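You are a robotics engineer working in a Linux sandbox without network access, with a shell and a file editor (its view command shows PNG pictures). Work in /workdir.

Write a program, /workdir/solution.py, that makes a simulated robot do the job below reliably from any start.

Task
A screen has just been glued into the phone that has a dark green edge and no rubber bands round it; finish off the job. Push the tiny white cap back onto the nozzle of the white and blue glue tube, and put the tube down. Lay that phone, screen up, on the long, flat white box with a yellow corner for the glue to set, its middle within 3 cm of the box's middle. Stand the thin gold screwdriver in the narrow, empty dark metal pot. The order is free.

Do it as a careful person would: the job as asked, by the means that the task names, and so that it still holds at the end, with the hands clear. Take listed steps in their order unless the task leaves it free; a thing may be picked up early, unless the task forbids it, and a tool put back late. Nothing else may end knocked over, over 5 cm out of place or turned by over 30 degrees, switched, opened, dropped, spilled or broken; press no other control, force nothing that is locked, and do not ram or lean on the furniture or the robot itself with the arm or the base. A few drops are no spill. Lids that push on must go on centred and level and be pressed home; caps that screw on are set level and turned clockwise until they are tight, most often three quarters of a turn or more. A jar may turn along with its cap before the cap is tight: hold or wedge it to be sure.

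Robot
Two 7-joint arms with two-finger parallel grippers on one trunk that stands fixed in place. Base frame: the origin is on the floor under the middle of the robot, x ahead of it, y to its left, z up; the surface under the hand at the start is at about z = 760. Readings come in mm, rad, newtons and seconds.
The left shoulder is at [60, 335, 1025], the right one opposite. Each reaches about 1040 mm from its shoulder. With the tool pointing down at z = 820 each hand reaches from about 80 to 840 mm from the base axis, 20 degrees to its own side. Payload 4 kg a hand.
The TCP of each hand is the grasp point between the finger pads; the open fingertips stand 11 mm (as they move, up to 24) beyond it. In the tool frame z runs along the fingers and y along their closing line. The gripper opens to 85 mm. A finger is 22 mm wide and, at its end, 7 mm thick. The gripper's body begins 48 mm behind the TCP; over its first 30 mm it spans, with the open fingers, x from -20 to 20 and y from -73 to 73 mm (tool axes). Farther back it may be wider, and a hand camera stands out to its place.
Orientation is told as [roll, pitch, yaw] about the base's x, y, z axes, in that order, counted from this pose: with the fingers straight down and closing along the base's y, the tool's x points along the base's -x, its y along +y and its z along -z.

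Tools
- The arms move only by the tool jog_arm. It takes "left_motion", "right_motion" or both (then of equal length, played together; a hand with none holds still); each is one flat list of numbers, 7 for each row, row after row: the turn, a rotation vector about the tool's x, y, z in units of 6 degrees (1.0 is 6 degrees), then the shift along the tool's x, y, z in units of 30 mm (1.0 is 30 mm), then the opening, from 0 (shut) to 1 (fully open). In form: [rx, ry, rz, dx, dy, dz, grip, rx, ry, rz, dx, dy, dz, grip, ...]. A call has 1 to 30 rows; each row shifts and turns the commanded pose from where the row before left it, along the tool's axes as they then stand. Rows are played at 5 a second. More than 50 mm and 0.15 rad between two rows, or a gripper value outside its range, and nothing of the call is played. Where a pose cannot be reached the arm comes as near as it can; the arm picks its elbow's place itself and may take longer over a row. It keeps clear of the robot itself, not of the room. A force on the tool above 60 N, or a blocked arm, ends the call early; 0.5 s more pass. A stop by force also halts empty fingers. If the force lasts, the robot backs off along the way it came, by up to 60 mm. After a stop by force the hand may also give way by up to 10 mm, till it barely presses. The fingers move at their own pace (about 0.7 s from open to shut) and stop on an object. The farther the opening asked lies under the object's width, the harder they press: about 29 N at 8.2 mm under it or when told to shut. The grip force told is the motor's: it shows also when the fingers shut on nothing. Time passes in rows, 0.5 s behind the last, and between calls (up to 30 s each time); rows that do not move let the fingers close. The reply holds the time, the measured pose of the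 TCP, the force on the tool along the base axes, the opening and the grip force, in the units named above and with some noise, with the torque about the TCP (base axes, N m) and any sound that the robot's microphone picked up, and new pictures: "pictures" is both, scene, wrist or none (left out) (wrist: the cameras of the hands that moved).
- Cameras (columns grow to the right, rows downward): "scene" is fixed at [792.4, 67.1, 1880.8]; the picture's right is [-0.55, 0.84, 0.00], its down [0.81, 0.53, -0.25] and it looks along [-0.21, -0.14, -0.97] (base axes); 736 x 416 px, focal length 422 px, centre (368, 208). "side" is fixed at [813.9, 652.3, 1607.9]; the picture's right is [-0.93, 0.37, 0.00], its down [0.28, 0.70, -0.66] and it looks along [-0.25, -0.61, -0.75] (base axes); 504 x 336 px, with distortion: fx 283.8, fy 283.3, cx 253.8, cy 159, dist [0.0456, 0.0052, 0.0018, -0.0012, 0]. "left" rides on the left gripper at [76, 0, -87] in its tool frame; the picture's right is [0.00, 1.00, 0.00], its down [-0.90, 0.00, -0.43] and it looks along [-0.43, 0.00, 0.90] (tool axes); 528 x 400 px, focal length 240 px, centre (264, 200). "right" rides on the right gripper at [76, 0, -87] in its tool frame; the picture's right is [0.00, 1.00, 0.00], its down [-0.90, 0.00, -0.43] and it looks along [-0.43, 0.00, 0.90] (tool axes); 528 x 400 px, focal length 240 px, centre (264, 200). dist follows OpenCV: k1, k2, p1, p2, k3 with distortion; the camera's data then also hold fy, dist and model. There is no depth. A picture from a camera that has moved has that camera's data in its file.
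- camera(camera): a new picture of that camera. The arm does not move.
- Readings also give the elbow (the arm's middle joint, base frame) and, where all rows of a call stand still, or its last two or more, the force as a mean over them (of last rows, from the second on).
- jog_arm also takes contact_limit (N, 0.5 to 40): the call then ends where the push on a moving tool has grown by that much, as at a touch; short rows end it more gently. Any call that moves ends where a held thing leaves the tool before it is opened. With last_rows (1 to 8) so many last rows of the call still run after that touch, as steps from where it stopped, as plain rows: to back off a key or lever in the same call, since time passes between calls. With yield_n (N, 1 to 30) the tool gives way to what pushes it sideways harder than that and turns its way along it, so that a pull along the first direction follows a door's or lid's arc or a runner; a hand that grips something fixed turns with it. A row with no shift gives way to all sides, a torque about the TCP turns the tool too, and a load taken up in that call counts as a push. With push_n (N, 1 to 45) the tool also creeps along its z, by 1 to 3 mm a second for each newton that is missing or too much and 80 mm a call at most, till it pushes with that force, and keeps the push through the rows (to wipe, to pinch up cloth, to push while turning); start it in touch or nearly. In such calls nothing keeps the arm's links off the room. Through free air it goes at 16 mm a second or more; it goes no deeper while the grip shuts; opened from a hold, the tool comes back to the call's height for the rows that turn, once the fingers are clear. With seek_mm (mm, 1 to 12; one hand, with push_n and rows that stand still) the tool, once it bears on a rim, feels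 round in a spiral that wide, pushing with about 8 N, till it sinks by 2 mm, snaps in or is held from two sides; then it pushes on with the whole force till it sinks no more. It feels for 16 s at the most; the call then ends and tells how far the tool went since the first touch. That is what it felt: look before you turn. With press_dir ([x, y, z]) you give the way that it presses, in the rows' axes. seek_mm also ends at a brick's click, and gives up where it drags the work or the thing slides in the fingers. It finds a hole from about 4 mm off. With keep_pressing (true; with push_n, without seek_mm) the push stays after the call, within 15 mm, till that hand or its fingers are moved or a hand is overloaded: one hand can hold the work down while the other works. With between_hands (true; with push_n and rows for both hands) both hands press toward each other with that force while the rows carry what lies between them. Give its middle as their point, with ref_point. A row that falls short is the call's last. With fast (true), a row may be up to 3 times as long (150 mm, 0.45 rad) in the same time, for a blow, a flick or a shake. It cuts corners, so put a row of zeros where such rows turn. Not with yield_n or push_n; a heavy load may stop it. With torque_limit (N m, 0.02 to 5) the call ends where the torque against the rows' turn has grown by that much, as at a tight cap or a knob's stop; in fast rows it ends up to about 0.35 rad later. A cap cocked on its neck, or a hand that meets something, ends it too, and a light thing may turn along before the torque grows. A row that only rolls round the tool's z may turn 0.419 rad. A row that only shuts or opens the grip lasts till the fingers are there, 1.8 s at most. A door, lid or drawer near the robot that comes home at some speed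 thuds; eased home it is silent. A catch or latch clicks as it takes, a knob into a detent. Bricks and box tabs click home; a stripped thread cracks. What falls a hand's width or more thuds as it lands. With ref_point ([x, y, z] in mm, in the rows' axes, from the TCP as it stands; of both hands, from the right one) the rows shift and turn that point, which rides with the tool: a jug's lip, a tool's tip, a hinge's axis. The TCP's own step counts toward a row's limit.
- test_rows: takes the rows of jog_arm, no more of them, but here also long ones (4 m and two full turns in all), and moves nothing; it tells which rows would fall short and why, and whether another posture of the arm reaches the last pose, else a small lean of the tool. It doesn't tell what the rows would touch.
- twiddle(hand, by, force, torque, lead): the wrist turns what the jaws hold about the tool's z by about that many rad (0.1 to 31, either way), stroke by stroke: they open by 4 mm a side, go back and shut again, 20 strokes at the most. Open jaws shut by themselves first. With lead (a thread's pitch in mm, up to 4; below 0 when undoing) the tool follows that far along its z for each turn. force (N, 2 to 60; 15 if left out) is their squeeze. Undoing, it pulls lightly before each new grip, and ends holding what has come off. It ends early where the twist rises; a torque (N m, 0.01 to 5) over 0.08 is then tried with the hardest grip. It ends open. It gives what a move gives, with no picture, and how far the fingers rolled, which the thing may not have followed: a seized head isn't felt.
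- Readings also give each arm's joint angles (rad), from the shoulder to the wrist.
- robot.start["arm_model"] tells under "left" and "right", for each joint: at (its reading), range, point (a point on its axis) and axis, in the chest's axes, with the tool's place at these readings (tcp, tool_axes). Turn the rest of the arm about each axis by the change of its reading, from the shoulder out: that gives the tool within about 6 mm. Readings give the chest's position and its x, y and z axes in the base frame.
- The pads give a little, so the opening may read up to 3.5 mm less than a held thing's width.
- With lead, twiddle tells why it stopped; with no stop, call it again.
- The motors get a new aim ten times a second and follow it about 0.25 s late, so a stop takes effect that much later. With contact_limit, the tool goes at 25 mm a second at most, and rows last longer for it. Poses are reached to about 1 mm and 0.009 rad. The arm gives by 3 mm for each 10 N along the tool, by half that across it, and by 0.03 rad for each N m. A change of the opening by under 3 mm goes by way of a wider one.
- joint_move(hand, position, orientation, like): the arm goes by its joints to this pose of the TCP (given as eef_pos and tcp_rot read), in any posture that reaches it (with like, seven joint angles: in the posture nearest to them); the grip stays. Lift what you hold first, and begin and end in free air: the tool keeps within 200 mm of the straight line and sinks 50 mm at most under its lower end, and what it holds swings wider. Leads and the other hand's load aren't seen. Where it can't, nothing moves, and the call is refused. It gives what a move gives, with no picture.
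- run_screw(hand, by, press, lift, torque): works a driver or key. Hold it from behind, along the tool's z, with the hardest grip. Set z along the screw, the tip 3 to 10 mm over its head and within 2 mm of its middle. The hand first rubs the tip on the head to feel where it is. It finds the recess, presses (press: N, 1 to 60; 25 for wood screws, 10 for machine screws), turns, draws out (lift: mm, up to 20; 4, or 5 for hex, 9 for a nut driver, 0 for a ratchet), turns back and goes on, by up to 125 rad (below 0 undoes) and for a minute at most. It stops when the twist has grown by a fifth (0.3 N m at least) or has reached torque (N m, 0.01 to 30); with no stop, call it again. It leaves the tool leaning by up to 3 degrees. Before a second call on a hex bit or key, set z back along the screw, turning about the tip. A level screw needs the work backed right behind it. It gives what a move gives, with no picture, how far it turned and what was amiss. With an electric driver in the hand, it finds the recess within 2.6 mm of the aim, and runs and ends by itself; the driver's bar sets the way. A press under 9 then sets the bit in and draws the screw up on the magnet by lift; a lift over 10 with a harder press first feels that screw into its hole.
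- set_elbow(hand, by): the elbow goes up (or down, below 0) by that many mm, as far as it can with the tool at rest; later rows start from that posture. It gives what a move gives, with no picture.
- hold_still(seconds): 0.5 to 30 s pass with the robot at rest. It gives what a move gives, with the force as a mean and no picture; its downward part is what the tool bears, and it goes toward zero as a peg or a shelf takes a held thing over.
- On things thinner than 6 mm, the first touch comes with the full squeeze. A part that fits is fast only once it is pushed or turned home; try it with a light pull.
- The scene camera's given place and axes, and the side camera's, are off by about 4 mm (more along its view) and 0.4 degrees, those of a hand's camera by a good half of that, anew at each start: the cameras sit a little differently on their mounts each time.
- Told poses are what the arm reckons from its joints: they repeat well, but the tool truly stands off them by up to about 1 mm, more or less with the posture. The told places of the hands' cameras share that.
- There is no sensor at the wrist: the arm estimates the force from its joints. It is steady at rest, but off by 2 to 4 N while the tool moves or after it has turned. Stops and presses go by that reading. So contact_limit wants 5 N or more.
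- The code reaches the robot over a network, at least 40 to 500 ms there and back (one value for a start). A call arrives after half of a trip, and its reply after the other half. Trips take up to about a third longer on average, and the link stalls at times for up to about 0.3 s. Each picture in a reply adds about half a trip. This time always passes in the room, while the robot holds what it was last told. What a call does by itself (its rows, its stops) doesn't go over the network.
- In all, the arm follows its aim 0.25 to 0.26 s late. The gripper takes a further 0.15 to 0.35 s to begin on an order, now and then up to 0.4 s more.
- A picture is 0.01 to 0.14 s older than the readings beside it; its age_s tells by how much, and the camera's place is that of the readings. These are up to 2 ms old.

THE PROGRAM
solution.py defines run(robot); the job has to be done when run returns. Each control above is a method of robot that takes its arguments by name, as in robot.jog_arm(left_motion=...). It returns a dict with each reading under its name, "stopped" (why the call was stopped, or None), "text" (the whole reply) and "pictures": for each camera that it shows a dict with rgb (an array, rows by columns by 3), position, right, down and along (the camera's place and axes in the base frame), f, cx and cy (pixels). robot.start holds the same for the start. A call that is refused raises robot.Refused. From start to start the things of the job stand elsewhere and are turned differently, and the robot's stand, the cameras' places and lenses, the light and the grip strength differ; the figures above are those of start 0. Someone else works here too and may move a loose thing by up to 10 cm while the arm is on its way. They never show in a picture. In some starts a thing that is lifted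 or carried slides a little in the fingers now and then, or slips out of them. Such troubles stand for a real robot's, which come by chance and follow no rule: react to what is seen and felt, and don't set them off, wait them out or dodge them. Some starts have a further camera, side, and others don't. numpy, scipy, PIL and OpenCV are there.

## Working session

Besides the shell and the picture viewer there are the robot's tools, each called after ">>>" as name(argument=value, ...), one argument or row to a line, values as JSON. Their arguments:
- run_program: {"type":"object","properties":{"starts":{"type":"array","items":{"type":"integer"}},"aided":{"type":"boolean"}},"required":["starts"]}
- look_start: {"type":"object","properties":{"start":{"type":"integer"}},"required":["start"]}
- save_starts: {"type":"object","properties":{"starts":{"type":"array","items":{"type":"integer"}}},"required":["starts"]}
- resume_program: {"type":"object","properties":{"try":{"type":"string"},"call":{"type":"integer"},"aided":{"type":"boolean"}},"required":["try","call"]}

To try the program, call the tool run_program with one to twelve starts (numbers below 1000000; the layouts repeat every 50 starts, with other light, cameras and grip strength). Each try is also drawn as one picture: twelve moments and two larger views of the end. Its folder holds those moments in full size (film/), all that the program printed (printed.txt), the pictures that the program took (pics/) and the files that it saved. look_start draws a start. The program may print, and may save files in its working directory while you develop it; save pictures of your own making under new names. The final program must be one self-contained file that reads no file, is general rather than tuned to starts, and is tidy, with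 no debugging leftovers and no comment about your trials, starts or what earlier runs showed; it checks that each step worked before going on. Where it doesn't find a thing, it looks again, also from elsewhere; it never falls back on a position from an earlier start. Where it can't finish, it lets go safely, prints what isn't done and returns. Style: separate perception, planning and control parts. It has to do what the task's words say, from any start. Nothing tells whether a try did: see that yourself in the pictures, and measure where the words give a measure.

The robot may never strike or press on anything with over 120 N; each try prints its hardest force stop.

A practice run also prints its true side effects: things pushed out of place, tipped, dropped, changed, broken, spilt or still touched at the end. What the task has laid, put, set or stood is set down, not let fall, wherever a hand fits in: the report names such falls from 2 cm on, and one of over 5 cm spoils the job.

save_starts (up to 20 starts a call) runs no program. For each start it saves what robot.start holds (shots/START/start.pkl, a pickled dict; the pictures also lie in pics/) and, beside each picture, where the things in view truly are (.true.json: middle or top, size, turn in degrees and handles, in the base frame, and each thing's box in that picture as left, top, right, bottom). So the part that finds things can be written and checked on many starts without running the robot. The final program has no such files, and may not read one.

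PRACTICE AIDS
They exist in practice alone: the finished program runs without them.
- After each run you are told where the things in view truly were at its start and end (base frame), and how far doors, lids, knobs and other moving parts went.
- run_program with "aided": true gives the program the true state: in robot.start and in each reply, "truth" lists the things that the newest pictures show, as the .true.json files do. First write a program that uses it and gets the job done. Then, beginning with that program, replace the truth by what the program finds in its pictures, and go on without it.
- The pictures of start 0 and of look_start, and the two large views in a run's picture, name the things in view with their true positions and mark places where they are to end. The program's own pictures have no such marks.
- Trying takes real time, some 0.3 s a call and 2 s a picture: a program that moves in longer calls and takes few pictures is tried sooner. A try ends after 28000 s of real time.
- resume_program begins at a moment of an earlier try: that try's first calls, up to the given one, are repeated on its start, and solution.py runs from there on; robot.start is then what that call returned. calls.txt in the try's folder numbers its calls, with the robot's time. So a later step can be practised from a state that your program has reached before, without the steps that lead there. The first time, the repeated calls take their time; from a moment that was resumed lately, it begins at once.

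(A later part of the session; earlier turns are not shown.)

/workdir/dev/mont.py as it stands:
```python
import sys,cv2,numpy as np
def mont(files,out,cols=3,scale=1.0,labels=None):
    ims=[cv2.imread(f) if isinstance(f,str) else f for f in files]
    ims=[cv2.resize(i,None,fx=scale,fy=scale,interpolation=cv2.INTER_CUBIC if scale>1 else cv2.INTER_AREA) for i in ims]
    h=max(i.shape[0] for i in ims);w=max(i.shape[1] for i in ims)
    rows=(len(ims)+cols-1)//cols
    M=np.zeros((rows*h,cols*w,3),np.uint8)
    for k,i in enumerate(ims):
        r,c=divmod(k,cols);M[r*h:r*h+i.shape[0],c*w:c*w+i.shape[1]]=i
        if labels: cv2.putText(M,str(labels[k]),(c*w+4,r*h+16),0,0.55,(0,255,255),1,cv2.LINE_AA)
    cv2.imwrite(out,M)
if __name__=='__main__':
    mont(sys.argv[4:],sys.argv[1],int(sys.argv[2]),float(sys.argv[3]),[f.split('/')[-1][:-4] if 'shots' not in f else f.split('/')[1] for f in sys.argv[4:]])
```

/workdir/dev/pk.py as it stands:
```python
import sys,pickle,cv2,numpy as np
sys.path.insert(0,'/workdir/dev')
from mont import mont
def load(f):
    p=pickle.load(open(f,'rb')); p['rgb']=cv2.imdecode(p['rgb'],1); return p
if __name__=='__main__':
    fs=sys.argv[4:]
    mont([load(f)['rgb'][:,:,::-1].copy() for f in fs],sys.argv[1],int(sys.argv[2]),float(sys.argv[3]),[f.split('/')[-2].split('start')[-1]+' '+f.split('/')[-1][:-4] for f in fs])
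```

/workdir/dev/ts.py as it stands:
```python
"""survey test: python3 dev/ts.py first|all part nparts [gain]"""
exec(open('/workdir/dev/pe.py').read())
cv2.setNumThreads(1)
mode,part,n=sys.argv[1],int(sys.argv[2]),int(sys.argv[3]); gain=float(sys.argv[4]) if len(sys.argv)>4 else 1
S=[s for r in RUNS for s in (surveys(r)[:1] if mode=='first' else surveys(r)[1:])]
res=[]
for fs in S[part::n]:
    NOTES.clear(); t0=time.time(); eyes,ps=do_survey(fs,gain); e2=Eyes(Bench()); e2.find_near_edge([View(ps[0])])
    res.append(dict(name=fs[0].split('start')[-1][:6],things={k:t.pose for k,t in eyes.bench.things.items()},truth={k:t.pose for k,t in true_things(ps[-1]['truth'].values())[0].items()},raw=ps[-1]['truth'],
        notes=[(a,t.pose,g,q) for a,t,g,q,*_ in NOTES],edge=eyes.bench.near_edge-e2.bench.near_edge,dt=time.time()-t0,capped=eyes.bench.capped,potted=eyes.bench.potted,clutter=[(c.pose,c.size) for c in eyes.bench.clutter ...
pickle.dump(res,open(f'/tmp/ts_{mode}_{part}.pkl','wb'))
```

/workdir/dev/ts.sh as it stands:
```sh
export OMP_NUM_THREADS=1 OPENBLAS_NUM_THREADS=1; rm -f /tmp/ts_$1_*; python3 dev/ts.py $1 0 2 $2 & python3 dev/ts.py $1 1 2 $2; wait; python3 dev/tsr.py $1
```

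>>> run_program(
  starts=[53,31,56,59,60,61,62,63,64,65,66,67],
  aided=true,
)

```text
start 53: the program ran to its end; ended at 294 s after 128 calls; force stops 0; side effects: none; picture: runs/027_start53/film.png
truly, at the start (base frame, mm): glue tube middle [699.0, -111.0, 768.0], turned -90.0 degrees; green phone middle [626.0, 188.0, 764.0], turned -90.0 degrees; screen box middle [809.0, 254.0, 769.0], turned 30.0 degrees; pentalobe screwdriver middle [600.0, -86.0, 764.0], turned -98.0 degrees; steel pot middle [670.0, -391.0, 795.0], turned 163.0 degrees; watch display middle [670.0, -330.0, 764.0], turned -90.0 degrees; glue cap middle [680.0, -200.0, 769.0], turned -90.0 degrees
truly, at the end (base frame, mm): glue tube middle [700.0, -110.0, 768.0], turned -92.0 degrees; green phone middle [813.0, 256.0, 782.0], turned -149.0 degrees; screen box middle [809.0, 254.0, 769.0], turned 31.0 degrees; pentalobe screwdriver middle [669.0, -387.0, 814.0], turned 91.0 degrees; steel pot middle [670.0, -391.0, 795.0], turned 163.0 degrees; watch display middle [670.0, -330.0, 764.0], turned -90.0 degrees; board brush middle [700.0, -550.0, 766.0], turned 0.0 degrees; glue cap middle [641.0, -109.0, 774.0], turned -95.0 degrees
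truly, parts that move: solder sucker plunger slides from 0 (shut) to 24 (open) mm: -0 at the start, -0 to -0 on the way, -0 at the end; booster volt dial turns from 0 (shut) to 270 (open) degrees: 0 at the start, 0 to 0 on the way, 0 at the end
Trying again: the phone is not in the fingers.
The job is done.

start 31: the program ran to its end; ended at 310 s after 142 calls; force stops 0; side effects: none; picture: runs/027_start31/film.png
truly, at the start (base frame, mm): glue tube middle [700.0, -111.0, 768.0], turned -90.0 degrees; green phone middle [829.0, 99.0, 764.0], turned -90.0 degrees; screen box middle [712.0, 315.0, 769.0], turned -160.0 degrees; pentalobe screwdriver middle [600.0, -202.0, 764.0], turned 36.0 degrees; steel pot middle [670.0, -272.0, 795.0], turned 92.0 degrees; glue cap middle [680.0, -200.0, 769.0], turned -90.0 degrees; watch display middle [670.0, -330.0, 764.0], turned -90.0 degrees
truly, at the end (base frame, mm): glue tube middle [702.0, -111.0, 768.0], turned -91.0 degrees; green phone middle [712.0, 315.0, 782.0], turned 20.0 degrees; screen box middle [712.0, 315.0, 769.0], turned -160.0 degrees; pentalobe screwdriver middle [676.0, -272.0, 813.0], turned -11.0 degrees; steel pot middle [670.0, -272.0, 795.0], turned 92.0 degrees; watch display middle [670.0, -330.0, 764.0], turned -90.0 degrees; board brush middle [700.0, -549.0, 766.0], turned 0.0 degrees; glue cap middle [642.0, -110.0, 774.0], turned 180.0 degrees
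truly, parts that move: solder sucker plunger slides from 0 (shut) to 24 (open) mm: -0 at the start, -0 to -0 on the way, -0 at the end; pull-out tray slides from 0 (shut) to 800 (open) mm: 0 at the start, 0 to 0 on the way, 0 at the end; booster volt dial turns from 0 (shut) to 270 (open) degrees: 0 at the start, 0 to 0 on the way, 0 at the end
The job is done.

start 56: the program ran to its end; ended at 317 s after 135 calls; force stops 0; side effects: none; picture: runs/027_start56/film.png
truly, at the start (base frame, mm): glue tube middle [649.0, -161.0, 768.0], turned -90.0 degrees; green phone middle [765.0, 26.0, 764.0], turned -90.0 degrees; screen box middle [668.0, 247.0, 769.0], turned 42.0 degrees; pentalobe screwdriver middle [642.0, -56.0, 764.0], turned 165.0 degrees; steel pot middle [778.0, -483.0, 795.0], turned 4.0 degrees; glue cap middle [630.0, -250.0, 769.0], turned -90.0 degrees
truly, at the end (base frame, mm): glue tube middle [650.0, -162.0, 768.0], turned -91.0 degrees; green phone middle [670.0, 246.0, 782.0], turned 42.0 degrees; screen box middle [668.0, 247.0, 769.0], turned 42.0 degrees; pentalobe screwdriver middle [780.0, -478.0, 813.0], turned 86.0 degrees; steel pot middle [778.0, -483.0, 795.0], turned 4.0 degrees; watch display middle [620.0, -380.0, 764.0], turned -90.0 degrees; board brush middle [650.0, -600.0, 766.0], turned 0.0 degrees; glue cap middle [590.0, -161.0, 774.0], turned -94.0 degrees; battery booster middle [660.0, 765.0, 807.0], turned -90.0 degrees; connector board middle [703.0, -710.0, 766.0], turned -6.0 degrees
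truly, parts that move: booster volt dial turns from 0 (shut) to 270 (open) degrees: 0 at the start, 0 to 0 on the way, 0 at the end; solder sucker plunger slides from 0 (shut) to 24 (open) mm: -0 at the start, -0 to -0 on the way, -0 at the end
Trying again: the phone is not where it was.
The job is done.

start 59: the program ran to its end; ended at 294 s after 133 calls; force stops 0; side effects: none; picture: runs/027_start59/film.png
truly, at the start (base frame, mm): glue tube middle [699.0, -111.0, 768.0], turned -90.0 degrees; green phone middle [637.0, 155.0, 764.0], turned -90.0 degrees; screen box middle [821.0, 429.0, 769.0], turned -64.0 degrees; pentalobe screwdriver middle [798.0, -167.0, 764.0], turned 72.0 degrees; steel pot middle [697.0, -422.0, 795.0], turned 25.0 degrees; watch display middle [670.0, -330.0, 764.0], turned -90.0 degrees; glue cap middle [680.0, -200.0, 769.0], turned -90.0 degrees
truly, at the end (base frame, mm): glue tube middle [703.0, -108.0, 768.0], turned -94.0 degrees; green phone middle [820.0, 429.0, 782.0], turned -51.0 degrees; screen box middle [821.0, 429.0, 769.0], turned -64.0 degrees; pentalobe screwdriver middle [696.0, -416.0, 814.0], turned 82.0 degrees; steel pot middle [697.0, -422.0, 795.0], turned 25.0 degrees; watch display middle [670.0, -330.0, 764.0], turned -90.0 degrees; board brush middle [700.0, -550.0, 766.0], turned 0.0 degrees; glue cap middle [643.0, -104.0, 774.0], turned -96.0 degrees
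truly, parts that move: booster volt dial turns from 0 (shut) to 270 (open) degrees: 0 at the start, 0 to 0 on the way, 0 at the end; solder sucker plunger slides from 0 (shut) to 24 (open) mm: -0 at the start, -0 to -0 on the way, -0 at the end; parts box lid turns from 0 (shut) to 110 (open) degrees: -0 at the start, -0 to -0 on the way, -0 at the end
Trying again: the phone is not where it was.
The job is done.

start 60: the program ran to its end; ended at 287 s after 117 calls; force stops 0; side effects: none; picture: runs/027_start60/film.png
truly, at the start (base frame, mm): glue tube middle [649.0, -161.0, 768.0], turned -90.0 degrees; green phone middle [777.0, 117.0, 764.0], turned -90.0 degrees; screen box middle [708.0, 303.0, 769.0], turned 4.0 degrees; pentalobe screwdriver middle [558.0, 81.0, 764.0], turned -173.0 degrees; steel pot middle [539.0, -342.0, 795.0], turned 60.0 degrees; glue cap middle [630.0, -250.0, 769.0], turned -90.0 degrees; watch display middle [620.0, -380.0, 764.0], turned -90.0 degrees
truly, at the end (base frame, mm): glue tube middle [650.0, -162.0, 768.0], turned -92.0 degrees; green phone middle [711.0, 302.0, 782.0], turned -175.0 degrees; screen box middle [708.0, 303.0, 769.0], turned 4.0 degrees; pentalobe screwdriver middle [539.0, -344.0, 814.0], turned 66.0 degrees; steel pot middle [539.0, -342.0, 795.0], turned 60.0 degrees; watch display middle [620.0, -380.0, 764.0], turned -90.0 degrees; board brush middle [650.0, -600.0, 766.0], turned 0.0 degrees; glue cap middle [590.0, -161.0, 774.0], turned -94.0 degrees; booster volt dial middle [565.0, 739.0, 778.0], turned to 0.0 degrees (shut 0.0, open 270.0); battery booster middle [660.0, 765.0, 807.0], turned -90.0 degrees
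truly, parts that move: booster volt dial turns from 0 (shut) to 270 (open) degrees: 0 at the start, 0 to 0 on the way, 0 at the end; solder sucker plunger slides from 0 (shut) to 24 (open) mm: -0 at the start, -0 to -0 on the way, -0 at the end
The job is done.

start 61: the program ran to its end; ended at 361 s after 167 calls; force stops 0; side effects: none; picture: runs/027_start61/film.png
truly, at the start (base frame, mm): glue tube middle [699.0, -111.0, 768.0], turned -90.0 degrees; green phone middle [698.0, 75.0, 764.0], turned -90.0 degrees; screen box middle [725.0, 333.0, 769.0], turned 97.0 degrees; pentalobe screwdriver middle [821.0, 106.0, 764.0], turned 68.0 degrees; steel pot middle [671.0, -430.0, 795.0], turned -35.0 degrees; glue cap middle [680.0, -200.0, 769.0], turned -90.0 degrees; watch display middle [670.0, -330.0, 764.0], turned -90.0 degrees
truly, at the end (base frame, mm): glue tube middle [701.0, -112.0, 768.0], turned -92.0 degrees; green phone middle [727.0, 333.0, 782.0], turned -83.0 degrees; screen box middle [725.0, 333.0, 769.0], turned 97.0 degrees; pentalobe screwdriver middle [671.0, -430.0, 814.0], turned -102.0 degrees; steel pot middle [671.0, -430.0, 795.0], turned -34.0 degrees; watch display middle [670.0, -330.0, 764.0], turned -90.0 degrees; board brush middle [700.0, -550.0, 766.0], turned 0.0 degrees
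truly, parts that move: solder sucker plunger slides from 0 (shut) to 24 (open) mm: -0 at the start, -0 to -0 on the way, -0 at the end; booster volt dial turns from 0 (shut) to 270 (open) degrees: 0 at the start, 0 to 0 on the way, 0 at the end
Trying again: the phone is not where it was.
The job is done.

start 62: the program ran to its end; ended at 270 s after 117 calls; force stops 0; side effects: none; picture: runs/027_start62/film.png
truly, at the start (base frame, mm): glue tube middle [649.0, -161.0, 768.0], turned -90.0 degrees; green phone middle [692.0, -37.0, 764.0], turned -90.0 degrees; screen box middle [709.0, 283.0, 769.0], turned 117.0 degrees; pentalobe screwdriver middle [601.0, 124.0, 764.0], turned 17.0 degrees; steel pot middle [722.0, -516.0, 795.0], turned 63.0 degrees; glue cap middle [630.0, -250.0, 769.0], turned -90.0 degrees; watch display middle [620.0, -380.0, 764.0], turned -90.0 degrees
truly, at the end (base frame, mm): glue tube middle [649.0, -180.0, 768.0], turned -91.0 degrees; green phone middle [710.0, 282.0, 782.0], turned -63.0 degrees; screen box middle [709.0, 283.0, 769.0], turned 117.0 degrees; pentalobe screwdriver middle [722.0, -512.0, 814.0], turned 105.0 degrees; steel pot middle [722.0, -516.0, 795.0], turned 63.0 degrees; watch display middle [620.0, -380.0, 764.0], turned -90.0 degrees; board brush middle [650.0, -600.0, 766.0], turned 0.0 degrees; glue cap middle [589.0, -179.0, 774.0], turned -96.0 degrees; booster volt dial middle [565.0, 739.0, 778.0], turned to 0.0 degrees (shut 0.0, open 270.0); battery booster middle [660.0, 765.0, 807.0], turned -90.0 degrees; connector board middle [703.0, -710.0, 766.0], turned -6.0 degrees
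truly, parts that move: booster volt dial turns from 0 (shut) to 270 (open) degrees: 0 at the start, 0 to 0 on the way, 0 at the end; solder sucker plunger slides from 0 (shut) to 24 (open) mm: -0 at the start, -0 to -0 on the way, -0 at the end; parts box lid turns from 0 (shut) to 110 (open) degrees: -0 at the start, -0 to -0 on the way, -0 at the end
The job is done.

start 63: the program ran to its end; ended at 269 s after 113 calls; force stops 0; side effects: none; picture: runs/027_start63/film.png
truly, at the start (base frame, mm): glue tube middle [700.0, -111.0, 768.0], turned -90.0 degrees; green phone middle [617.0, 63.0, 764.0], turned -90.0 degrees; screen box middle [831.0, 408.0, 769.0], turned -147.0 degrees; pentalobe screwdriver middle [725.0, 37.0, 764.0], turned -60.0 degrees; steel pot middle [609.0, -282.0, 795.0], turned 65.0 degrees; glue cap middle [680.0, -200.0, 769.0], turned -90.0 degrees; watch display middle [670.0, -330.0, 764.0], turned -90.0 degrees
truly, at the end (base frame, mm): glue tube middle [702.0, -108.0, 768.0], turned -94.0 degrees; green phone middle [830.0, 409.0, 782.0], turned 33.0 degrees; screen box middle [831.0, 408.0, 769.0], turned -147.0 degrees; pentalobe screwdriver middle [609.0, -278.0, 814.0], turned -146.0 degrees; steel pot middle [609.0, -282.0, 795.0], turned 65.0 degrees; watch display middle [670.0, -330.0, 764.0], turned -90.0 degrees; board brush middle [700.0, -549.0, 766.0], turned 0.0 degrees
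truly, parts that move: solder sucker plunger slides from 0 (shut) to 24 (open) mm: -0 at the start, -0 to -0 on the way, -0 at the end; pull-out tray slides from 0 (shut) to 800 (open) mm: 0 at the start, 0 to 0 on the way, 0 at the end; booster volt dial turns from 0 (shut) to 270 (open) degrees: 0 at the start, 0 to 0 on the way, 0 at the end
The job is done.

start 64: the program ran to its end; ended at 352 s after 165 calls; force stops 0; side effects: none; picture: runs/027_start64/film.png
truly, at the start (base frame, mm): glue tube middle [699.0, -161.0, 768.0], turned -90.0 degrees; green phone middle [793.0, -41.0, 764.0], turned -90.0 degrees; screen box middle [698.0, 420.0, 769.0], turned -138.0 degrees; pentalobe screwdriver middle [609.0, 90.0, 764.0], turned 71.0 degrees; steel pot middle [629.0, -318.0, 795.0], turned 12.0 degrees; glue cap middle [680.0, -250.0, 769.0], turned -90.0 degrees; watch display middle [670.0, -380.0, 764.0], turned -90.0 degrees
truly, at the end (base frame, mm): glue tube middle [700.0, -161.0, 768.0], turned -89.0 degrees; green phone middle [699.0, 422.0, 782.0], turned 42.0 degrees; screen box middle [698.0, 420.0, 769.0], turned -138.0 degrees; pentalobe screwdriver middle [629.0, -316.0, 814.0], turned -5.0 degrees; steel pot middle [629.0, -318.0, 795.0], turned 12.0 degrees; watch display middle [670.0, -380.0, 764.0], turned -90.0 degrees; board brush middle [700.0, -600.0, 766.0], turned 0.0 degrees; glue cap middle [641.0, -162.0, 774.0], turned -92.0 degrees; booster volt dial middle [615.0, 739.0, 778.0], turned to 0.0 degrees (shut 0.0, open 270.0)
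truly, parts that move: booster volt dial turns from 0 (shut) to 270 (open) degrees: 0 at the start, 0 to 0 on the way, 0 at the end; solder sucker plunger slides from 0 (shut) to 24 (open) mm: -0 at the start, -0 to -0 on the way, -0 at the end
Trying again: the right hand has no clear way.
The job is done.

start 65: the program ran to its end; ended at 401 s after 172 calls; force stops 0; side effects: none; picture: runs/027_start65/film.png
truly, at the start (base frame, mm): glue tube middle [749.0, -111.0, 768.0], turned -90.0 degrees; green phone middle [867.0, -74.0, 764.0], turned -90.0 degrees; screen box middle [775.0, 143.0, 769.0], turned -94.0 degrees; pentalobe screwdriver middle [674.0, -9.0, 764.0], turned -144.0 degrees; steel pot middle [832.0, -349.0, 795.0], turned 23.0 degrees; glue cap middle [730.0, -200.0, 769.0], turned -90.0 degrees; watch display middle [720.0, -330.0, 764.0], turned -90.0 degrees
truly, at the end (base frame, mm): glue tube middle [750.0, -110.0, 768.0], turned -91.0 degrees; green phone middle [778.0, 146.0, 782.0], turned -82.0 degrees; screen box middle [775.0, 143.0, 769.0], turned -94.0 degrees; pentalobe screwdriver middle [833.0, -349.0, 814.0], turned 99.0 degrees; steel pot middle [832.0, -349.0, 795.0], turned 23.0 degrees; watch display middle [720.0, -330.0, 764.0], turned -90.0 degrees; board brush middle [750.0, -550.0, 766.0], turned 0.0 degrees
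truly, parts that move: solder sucker plunger slides from 0 (shut) to 24 (open) mm: -0 at the start, -0 to -0 on the way, -0 at the end; booster volt dial turns from 0 (shut) to 270 (open) degrees: 0 at the start, 0 to 0 on the way, 0 at the end; parts box lid turns from 0 (shut) to 110 (open) degrees: -0 at the start, -0 to -0 on the way, -0 at the end
The job is done.

start 66: the program ran to its end; ended at 225 s after 104 calls; force stops 0; side effects: none; picture: runs/027_start66/film.png
truly, at the start (base frame, mm): glue tube middle [750.0, -61.0, 768.0], turned -90.0 degrees; green phone middle [684.0, 201.0, 764.0], turned -90.0 degrees; screen box middle [805.0, 342.0, 769.0], turned -94.0 degrees; pentalobe screwdriver middle [757.0, -148.0, 764.0], turned -87.0 degrees; steel pot middle [867.0, -290.0, 795.0], turned 19.0 degrees
truly, at the end (base frame, mm): glue tube middle [749.0, -43.0, 768.0], turned -91.0 degrees; green phone middle [806.0, 341.0, 782.0], turned 62.0 degrees; screen box middle [805.0, 342.0, 769.0], turned -94.0 degrees; pentalobe screwdriver middle [863.0, -286.0, 814.0], turned 163.0 degrees; steel pot middle [867.0, -290.0, 795.0], turned 19.0 degrees; watch display middle [720.0, -280.0, 764.0], turned -90.0 degrees; board brush middle [750.0, -499.0, 766.0], turned 0.0 degrees
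truly, parts that move: solder sucker plunger slides from 0 (shut) to 24 (open) mm: -0 at the start, -0 to -0 on the way, -0 at the end; parts box lid turns from 0 (shut) to 110 (open) degrees: -0 at the start, -0 to -0 on the way, -0 at the end
The job is done.

start 67: the program ran to its end; ended at 362 s after 157 calls; force stops 0; side effects: none; picture: runs/027_start67/film.png
truly, at the start (base frame, mm): glue tube middle [699.0, -111.0, 768.0], turned -90.0 degrees; green phone middle [769.0, 74.0, 764.0], turned -90.0 degrees; screen box middle [656.0, 321.0, 769.0], turned 43.0 degrees; pentalobe screwdriver middle [645.0, 40.0, 764.0], turned -174.0 degrees; steel pot middle [730.0, -223.0, 795.0], turned 67.0 degrees; glue cap middle [680.0, -200.0, 769.0], turned -90.0 degrees
truly, at the end (base frame, mm): glue tube middle [702.0, -112.0, 768.0], turned -91.0 degrees; green phone middle [656.0, 322.0, 782.0], turned -137.0 degrees; screen box middle [656.0, 321.0, 769.0], turned 43.0 degrees; pentalobe screwdriver middle [728.0, -223.0, 814.0], turned -79.0 degrees; steel pot middle [730.0, -223.0, 795.0], turned 67.0 degrees; watch display middle [670.0, -330.0, 764.0], turned -90.0 degrees; board brush middle [700.0, -550.0, 766.0], turned 0.0 degrees; glue cap middle [642.0, -112.0, 774.0], turned -94.0 degrees
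truly, parts that move: solder sucker plunger slides from 0 (shut) to 24 (open) mm: -0 at the start, -0 to -0 on the way, -0 at the end; booster volt dial turns from 0 (shut) to 270 (open) degrees: 0 at the start, 0 to 0 on the way, 0 at the end
Trying again: the phone is not in the fingers.
Trying again: the phone is not in the fingers.
The job is done.
```

```bash
cd /workdir; cat /tmp/ts_first.txt | tail -30; cat > /tmp/cap.py <<'E'
import sys,glob,pickle
sys.path.insert(0,'/workdir/dev')
from pk import load
import numpy as np
for r in sorted(glob.glob('/workdir/runs/'+sys.argv[1])):
    f=sorted(glob.glob(r+'/*survey_*.pkl'))[-1]; t=load(f)['truth']
    c,tu=t.get('glue cap'),t.get('glue tube')
    print(r[-11:], c and c['centre'], tu['centre'], c and np.linalg.norm(np.array(c['centre'])-tu['centre']).round(1))
E
python3 /tmp/cap.py '027*'; grep -c snap runs/027*/log.txt
```

```text
Traceback (most recent call last):
  File "/workdir/dev/ts.py", line 10, in <module>
    notes=[(a,t.pose,g,q) for a,t,g,q,*_ in NOTES],edge=eyes.bench.near_edge-e2.bench.near_edge,dt=time.time()-t0,capped=eyes.bench.capped,potted=eyes.bench.potted,clutter=[(c.pose,c.size) for c in eyes.bench.clutter]))
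                              ^^^^^^^^^^
ValueError: not enough values to unpack (expected at least 4, got 3)
Traceback (most recent call last):
  File "/workdir/dev/ts.py", line 10, in <module>
    notes=[(a,t.pose,g,q) for a,t,g,q,*_ in NOTES],edge=eyes.bench.near_edge-e2.bench.near_edge,dt=time.time()-t0,capped=eyes.bench.capped,potted=eyes.bench.potted,clutter=[(c.pose,c.size) for c in eyes.bench.clutter]))
                              ^^^^^^^^^^
ValueError: not enough values to unpack (expected at least 4, got 3)
numpy/_core/fromnumeric.py:3860: RuntimeWarning: Mean of empty slice.
  return _methods._mean(a, axis=axis, dtype=dtype,
numpy/_core/_methods.py:144: RuntimeWarning: invalid value encountered in scalar divide
  ret = ret.dtype.type(ret / rcount)
0 surveys; time nan edge []
Counter()
on yes [] no []
in yes [] no []
027_start31 [642.0, -110.0, 774.0] [702.0, -111.0, 768.0] 60.3
027_start53 [641.0, -109.0, 774.0] [700.0, -110.0, 768.0] 59.3
027_start56 [590.0, -161.0, 774.0] [650.0, -162.0, 768.0] 60.3
027_start59 [643.0, -104.0, 774.0] [703.0, -108.0, 768.0] 60.4
027_start60 [590.0, -161.0, 774.0] [650.0, -162.0, 768.0] 60.3
027_start61 [641.0, -110.0, 774.0] [701.0, -112.0, 768.0] 60.3
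027_start62 [589.0, -179.0, 774.0] [649.0, -180.0, 768.0] 60.3
027_start63 [643.0, -104.0, 774.0] [702.0, -108.0, 768.0] 59.4
027_start64 [641.0, -162.0, 774.0] [700.0, -161.0, 768.0] 59.3
027_start65 [691.0, -110.0, 774.0] [750.0, -110.0, 768.0] 59.3
027_start66 [689.0, -42.0, 774.0] [749.0, -43.0, 768.0] 60.3
027_start67 [642.0, -112.0, 774.0] [702.0, -112.0, 768.0] 60.3
runs/027_start31/log.txt:1
runs/027_start53/log.txt:1
runs/027_start56/log.txt:1
runs/027_start59/log.txt:1
runs/027_start60/log.txt:1
runs/027_start61/log.txt:1
runs/027_start62/log.txt:1
runs/027_start63/log.txt:1
runs/027_start64/log.txt:1
runs/027_start65/log.txt:1
runs/027_start66/log.txt:1
runs/027_start67/log.txt:1
```

View /workdir/runs/027_start66/film.png

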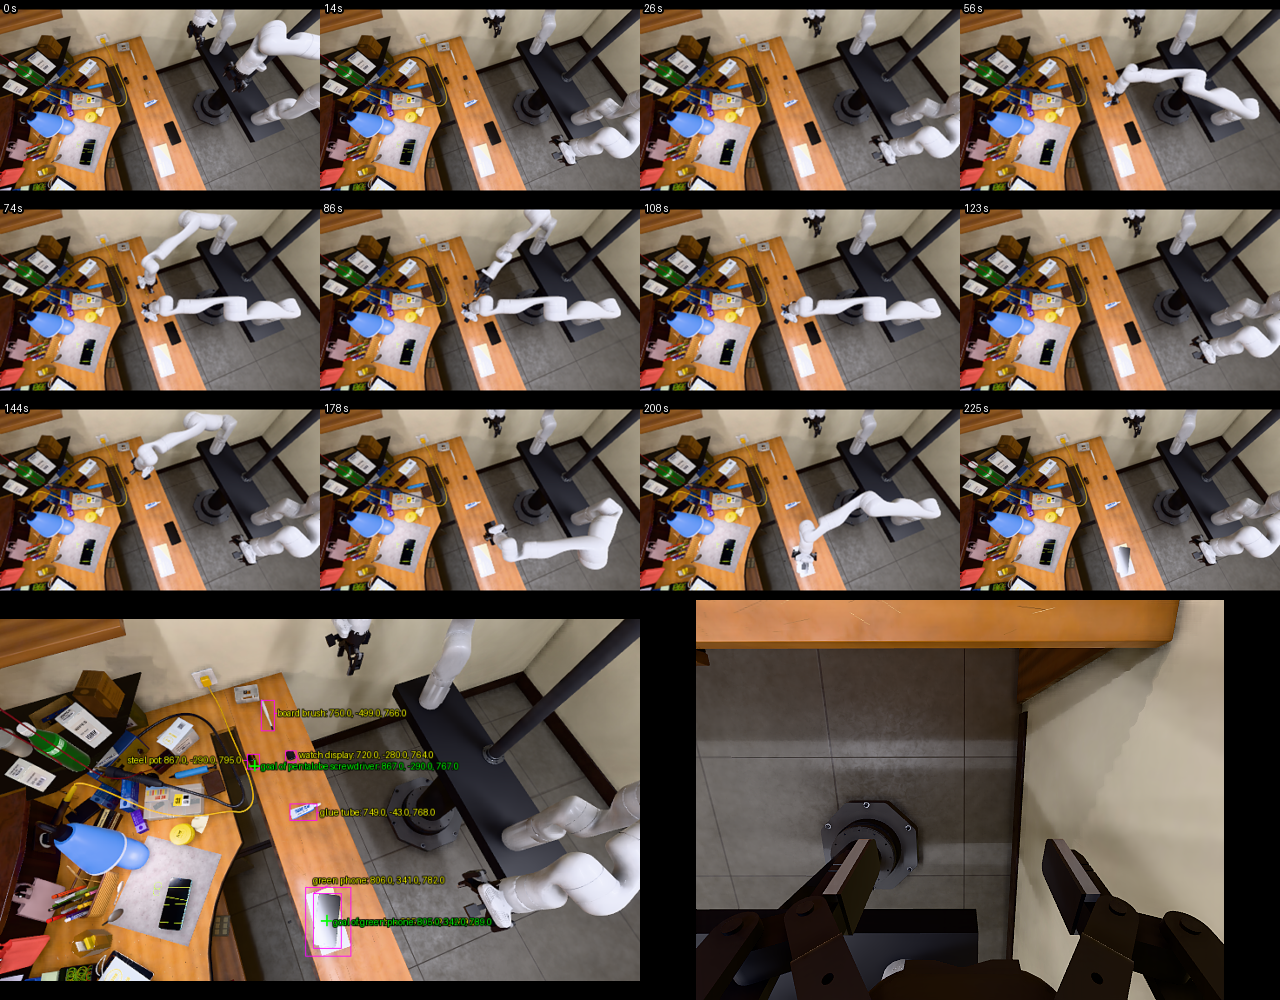

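```bash
cd /workdir; cat dev/lg.sh; grep -n "^[A-Z]" runs/027_start64/log.txt | tr '\n' ';'; echo; awk '/^RECOVER/{print NR}' runs/027_start64/log.txt; n=$(awk '/^RECOVER/{print NR; exit}' runs/027_start64/log.txt); sed -n "$((n-22)),$((n+14))p" runs/027_start64/log.txt | cut -c1-220
```

```text
# lg.sh run from to : compact log
sed -n "/$2/,/$3/p" runs/$1/log.txt | grep -v "pic " | sed -e 's/q \[[^]]*\]//; s/F \[[^]]*\]//; s/ jog_//; s/  */ /g; s/\[ /[/g; s/stopped in row.*the force on the tool changed.*/TOUCH/' | cut -c1-${4:-150}
3:SURVEY ;27:CAP_TUBE ;28:PICK tube left lean 30;39:PICK cap right lean 0;51:JOIN ;61:RECOVER the right hand has no clear way;66:PUT ;78:SURVEY ;102:STAND_DRIVER ;103:PICK driver left lean 0;114:PUT ;119:PICK driver right lean 30;153:LAY_PHONE ;154:DRAW_NEAR ;165:SURVEY ;186:PICK phone left lean 45;208:SURVEY ;
61
PICK cap right lean 0
  68 r jog_ [ 679.3 -248.4  844.8] gap 24.4 F [-3.4, -1.3, 0.3] q [-0.   1.  -0.4  1.   0.3  1.2 -0.1]  [tube [-1.  0. -0.] y-88.0 t75]
   pic 9 checkcap right
     . find_again cap [ 679. -249.  769.] err [-0.7  1.1  0. ] yaw -0/-0 tilt 90/0 0.98 0.37 0.0
  69 r jog_ [ 678.8 -249.   809.5] gap 24.4 F [-3.1, -0.3, 0.4] q [-0.   1.  -0.4  1.1  0.4  1.1 -0.1]  [tube [-1.  1. -0.] y-88.0 t75]
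   pic 10 checkcap right
     . find_again cap [ 680. -249.  769.] err [-0.3  1.2  0. ] yaw -0/-0 tilt 90/0 0.98 0.28 0.0
  72 r jog_ [ 678.7 -249.2  784.7] gap 24.4 F [-1.5, 0.3, 0.5] q [-0.   1.  -0.4  1.1  0.4  1.1 -0.1]  [tube [-1.  1. -0.] y-88.0 t75]
  73 r jog_ [ 679.7 -248.9  784.9] gap 10.8 F [-1.8, -0.5, -1.3] q [-0.   1.  -0.4  1.1  0.4  1.1 -0.1]  [tube [-1.  1. -0.] y-88.0 t75]
  75 r jog_ [ 679.2 -248.9  820.7] gap 10.8 F [0.4, -0.3, -1.9] q [-0.   1.  -0.4  1.1  0.4  1.2 -0.1]  [tube [-1.  1. -0.] y-88.0 t75] [cap [-0.  1. -0.] y-90.0 t1]
  78 r jog_ [ 655.3 -169.4  842.4] gap 10.8 F [-1.0, -0.6, -0.5] q [ 0.5  0.7  0.3  1.9  0.6 -0.1 -0.8]  [tube [-1.  1. -0.] y-88.0 t75] [cap [ 0.  1. -0.] y-94.0 t37]
  80 r jog_ [631.2 -90.1 864.2] gap 10.8 F [-1.0, -1.7, -1.2] q [ 1.4  1.3  0.9  2.1 -0.5 -0.7 -0.8]  [tube [-1.  1. -0.] y-88.0 t75] [cap [1. 1. 0.] y-93.0 t75] MISS [ 0.6 -2.9 49.9] ang 5
JOIN 
   pic 11 regard_loadcap right
     . find_held cap [646. -90. 860.] err [-0.8  1.1 -0.7] yaw -4/-3 tilt 20/75 0.34
   pic 12 regard_loadtube left
     . find_held tube [753. -90. 832.] err [0.2 0.9 0. ] yaw -175/-178 tilt 20/75 0.32
     . sight_nozzle nozzle [753. -90. 832.] err [0.2 0.6 0.1] yaw -175/-178 tilt 20/75 0.27 -1.6 0.5
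  83 r jog_ [662.  -90.7 852.8] gap 10.8 F [-1.0, -0.7, 0.2] q [ 1.3  1.3  0.9  2.1 -0.5 -0.8 -0.8]  [tube [-0.  0.  0.] y-88.0 t75] [cap [0. 2. 1.] y-92.0 t75] MISS [-3.  -1.  16.9] ang 4
  87 r jog_ [687.8 -86.4 845.6] gap 10.8 F [1.9, 0.4, -1.5] q [ 1.2  1.3  0.9  2.  -0.4 -0.7 -0.8]  [tube [-1.  0.  1.] y-88.0 t80] [cap [0. 1. 0.] y-91.0 t78] MISS [ 0.3 -0.6  0. ] ang 4 heard: snap stopped in row 18 (r
  89 r jog_ [687.8 -86.5 845.7] gap 24.4 F [2.9, 0.4, -1.0] q [ 1.2  1.3  0.9  2.  -0.4 -0.8 -0.8]  [tube [-1.  1.  1.] y-88.0 t80]
  91 r jog_ [631.2 -90.2 865. ] gap 24.4 F [1.1, 0.7, -1.7] q [ 1.3  1.2  0.9  2.1 -0.5 -0.8 -0.8]  [tube [-1.  1.  1.] y-88.0 t80]
RECOVER the right hand has no clear way
  93 l jog_ [763.7 -81.8 868.5] gap 36.9 F [1.1, -2.6, 1.4] q [ 0.4  1.1 -0.4  0.7  0.5  0.9 -0.8]  [tube [-0.  0.  1.] y-88.0 t80]
  94 r jog_ [631.2 -90.5 884.8] gap 24.4 F [2.5, -0.3, -2.1] q [ 1.4  1.2  0.9  2.2 -0.5 -0.7 -0.8]  [tube [-0.  1.  1.] y-88.0 t80]
  95 l jog_ [763.7 -81.5 888.6] gap 36.9 F [2.1, -1.8, -0.1] q [ 0.4  1.1 -0.4  0.7  0.5  1.  -0.8]  [tube [-0.  1.  1.] y-88.0 t80]
  96 r jog_ [630.7 -90.6 904.9] gap 24.4 F [2.2, -0.3, -1.4] q [ 1.4  1.1  1.   2.2 -0.4 -0.7 -0.7]  [tube [-0.  1.  1.] y-88.0 t80]
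PUT 
  100 l jog_ [ 700.9 -159.8  813.8] gap 36.4 F [2.3, -1.8, 0.9] q [ 0.7  1.2 -0.2  0.6  0.7  1.  -1. ]  [tube [-1.  0.  1.] y-91.0 t87]
  102 l jog_ [ 700.5 -159.2  790.1] gap 36.4 F [1.2, -0.8, -1.5] q [ 0.7  1.3 -0.2  0.6  0.7  1.  -1. ]  [tube [-0.  1.  1.] y-91.0 t86] stopped in row 7 (left hand): the force on the tool changed by as much as was asked
  104 l jog_ [ 700.5 -159.4  791. ] gap 56.4 F [2.7, -1.7, -0.5] q [ 0.7  1.3 -0.2  0.6  0.7  1.  -1. ] 
  106 l jog_ [ 699.8 -159.9  852.8] gap 56.4 F [-0.5, -0.6, -0.4] q [ 0.7  1.2 -0.2  0.6  0.6  1.1 -1. ] 
  107 hold_still
  108 l jog_ [ 700.  -159.   850.4] gap 56.4 F [-0.2, 0.2, 2.1] q [ 0.7  1.2 -0.2  0.5  0.6  1.1 -1. ] 
  114 l jog_ [438.9 430.2 998.6] gap 56.4 F [-0.9, 1.1, 1.0] q [-0.6  0.1 -0.3  1.9 -0.   0.9  0.3] 
  116 l jog_ [438.9 430.2 998.7] gap 85.2 F [-0.7, 1.0, 1.4] q [-0.6  0.1 -0.3  1.9 -0.   0.9  0.3] 
  118 r jog_ [ 536.8 -256.9  949.9] gap 24.4 F [1.3, 2.0, -0.7] q [ 0.9  0.3  0.8  2.3  0.3 -0.2 -0.6] 
```

```bash
cd /workdir; grep -n "^[A-Z]" runs/027_start67/log.txt | tr '\n' ';'; echo; n=$(awk '/^LAY_PHONE/{print NR; exit}' runs/027_start67/log.txt); sed -n "$n,\$p" runs/027_start67/log.txt | grep -v "pic\|survey" | cut -c1-200 | grep -n "phone\|^[A-Z]\|heard"
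```

```text
3:SURVEY ;27:CAP_TUBE ;28:PICK tube left lean 20;39:PICK cap right lean 5;52:JOIN ;67:PUT ;73:STAND_DRIVER ;74:PICK driver right lean 30;105:LAY_PHONE ;106:PICK phone left lean 35;121:RECOVER the phone is not in the fingers;124:SURVEY ;146:LAY_PHONE ;147:PICK phone left lean 5;159:RECOVER the phone is not in the fingers;162:SURVEY ;184:LAY_PHONE ;185:PICK phone left lean 6;203:SURVEY ;
1:LAY_PHONE 
2:PICK phone left lean 35
8:     . find_again phone [771.  72. 764.] err [ 1.5 -2.4  0. ] yaw 90/-90 tilt 0/0 0.95 0.6 2.0
10:     . find_again phone [770.  72. 764.] err [ 1.3 -2.4  0. ] yaw 90/-90 tilt 0/0 0.95 0.61 0.0
13:  200 l jog_ [770.8  73.1 813.3] gap 73.9 F [-1.6, -0.6, -1.8] q [-0.   1.4 -0.8  0.4  0.2  1.3  1.4]  [phone [-2.  1. -2.] y-90.0 t0]
14:  203 l jog_ [714.1 193.2 821.6] gap 0.0 F [-1.6, -0.1, -1.5] q [-0.1  0.8 -0.3  1.7  0.1  0.1  0.3]  [phone [ 3. 28. 53.] y-49.0 t0] stopped in row 13 (left hand): the held thing left the tool; the c
15:RECOVER the phone is not in the fingers
18:SURVEY 
31:   = phone [735. 151. 764.] err [ 0.7 -1.5  0. ] yaw 131/-49 tilt 0/0
34:LAY_PHONE 
35:PICK phone left lean 5
38:     . find_again phone [735. 151. 764.] err [ 1.1 -1.2  0. ] yaw 132/-49 tilt 0/0 0.71 0.54 2.0
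40:     . find_again phone [735. 151. 764.] err [ 1.1 -1.2  0. ] yaw 131/-49 tilt 0/0 0.79 0.51 0.0
43:  255 l jog_ [735.  151.5 810.5] gap 73.9 F [-0.2, -0.2, -2.6] q [ 0.2  1.1 -0.2  0.8  0.1  1.2  0.6]  [phone [-2.  0. -1.] y-49.0 t0]
44:  258 l jog_ [685.1 262.8 821.1] gap 0.0 F [0.0, -1.4, -0.8] q [-0.1  1.  -0.4  1.   0.3  1.2  1.6]  [phone [ 46. -42.  38.] y-76.0 t6] stopped in row 11 (left hand): the held thing left the tool; the
45:RECOVER the phone is not in the fingers
48:SURVEY 
61:   = phone [711. 202. 774.] err [ 0.2 -0.6 -0.4] yaw 105/-76 tilt 6/6
64:LAY_PHONE 
65:PICK phone left lean 6
67:     . find_again phone [712. 202. 774.] err [ 1.3 -1.2 -0.4] yaw 105/-76 tilt 6/6 0.85 0.56 4.47
69:     . find_again phone [712. 202. 774.] err [ 0.9 -1.1 -0.4] yaw 105/-76 tilt 6/6 0.85 0.53 0.0
72:  316 l jog_ [712.8 201.8 819.3] gap 73.9 F [-1.5, 0.7, -2.0] q [ 0.1  1.2 -0.5  0.6  0.5  1.5  0.9]  [phone [-2.  1.  0.] y-76.0 t6]
73:  320 l jog_ [656.3 321.3 820.8] gap 73.9 F [-0.9, -2.1, -0.5] q [-0.3  1.  -0.7  1.2  0.7  1.2  2. ]  [phone [-0.  1.  0.] y-137.0 t0]
74:     . find_held phone [657. 319. 809.] err [ 1.3 -2.6 -0.7] yaw 43/-137 tilt 0/0 0.5
76:  322 l jog_ [656.5 321.9 794.1] gap 73.9 F [1.7, 1.6, 4.0] q [-0.3  1.1 -0.7  1.2  0.7  1.1  1.9]  [phone [-0.  0.  1.] y-137.0 t0]
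80:SURVEY 
94:   = phone [657. 322. 782.] err [1. 0. 0.] yaw 43/-137 tilt 0/0
```

```bash
cd /workdir; sed -i 's/notes=\[(a,t.pose,g,q) for a,t,g,q,\*_ in NOTES\]/notes=[(n[0],n[1].pose,n[2],(list(n)+[0])[3]) for n in NOTES]/' dev/ts.py; (sh dev/ts.sh first > /tmp/ts_first.txt 2>&1 &)
```

```text
(no output)
```

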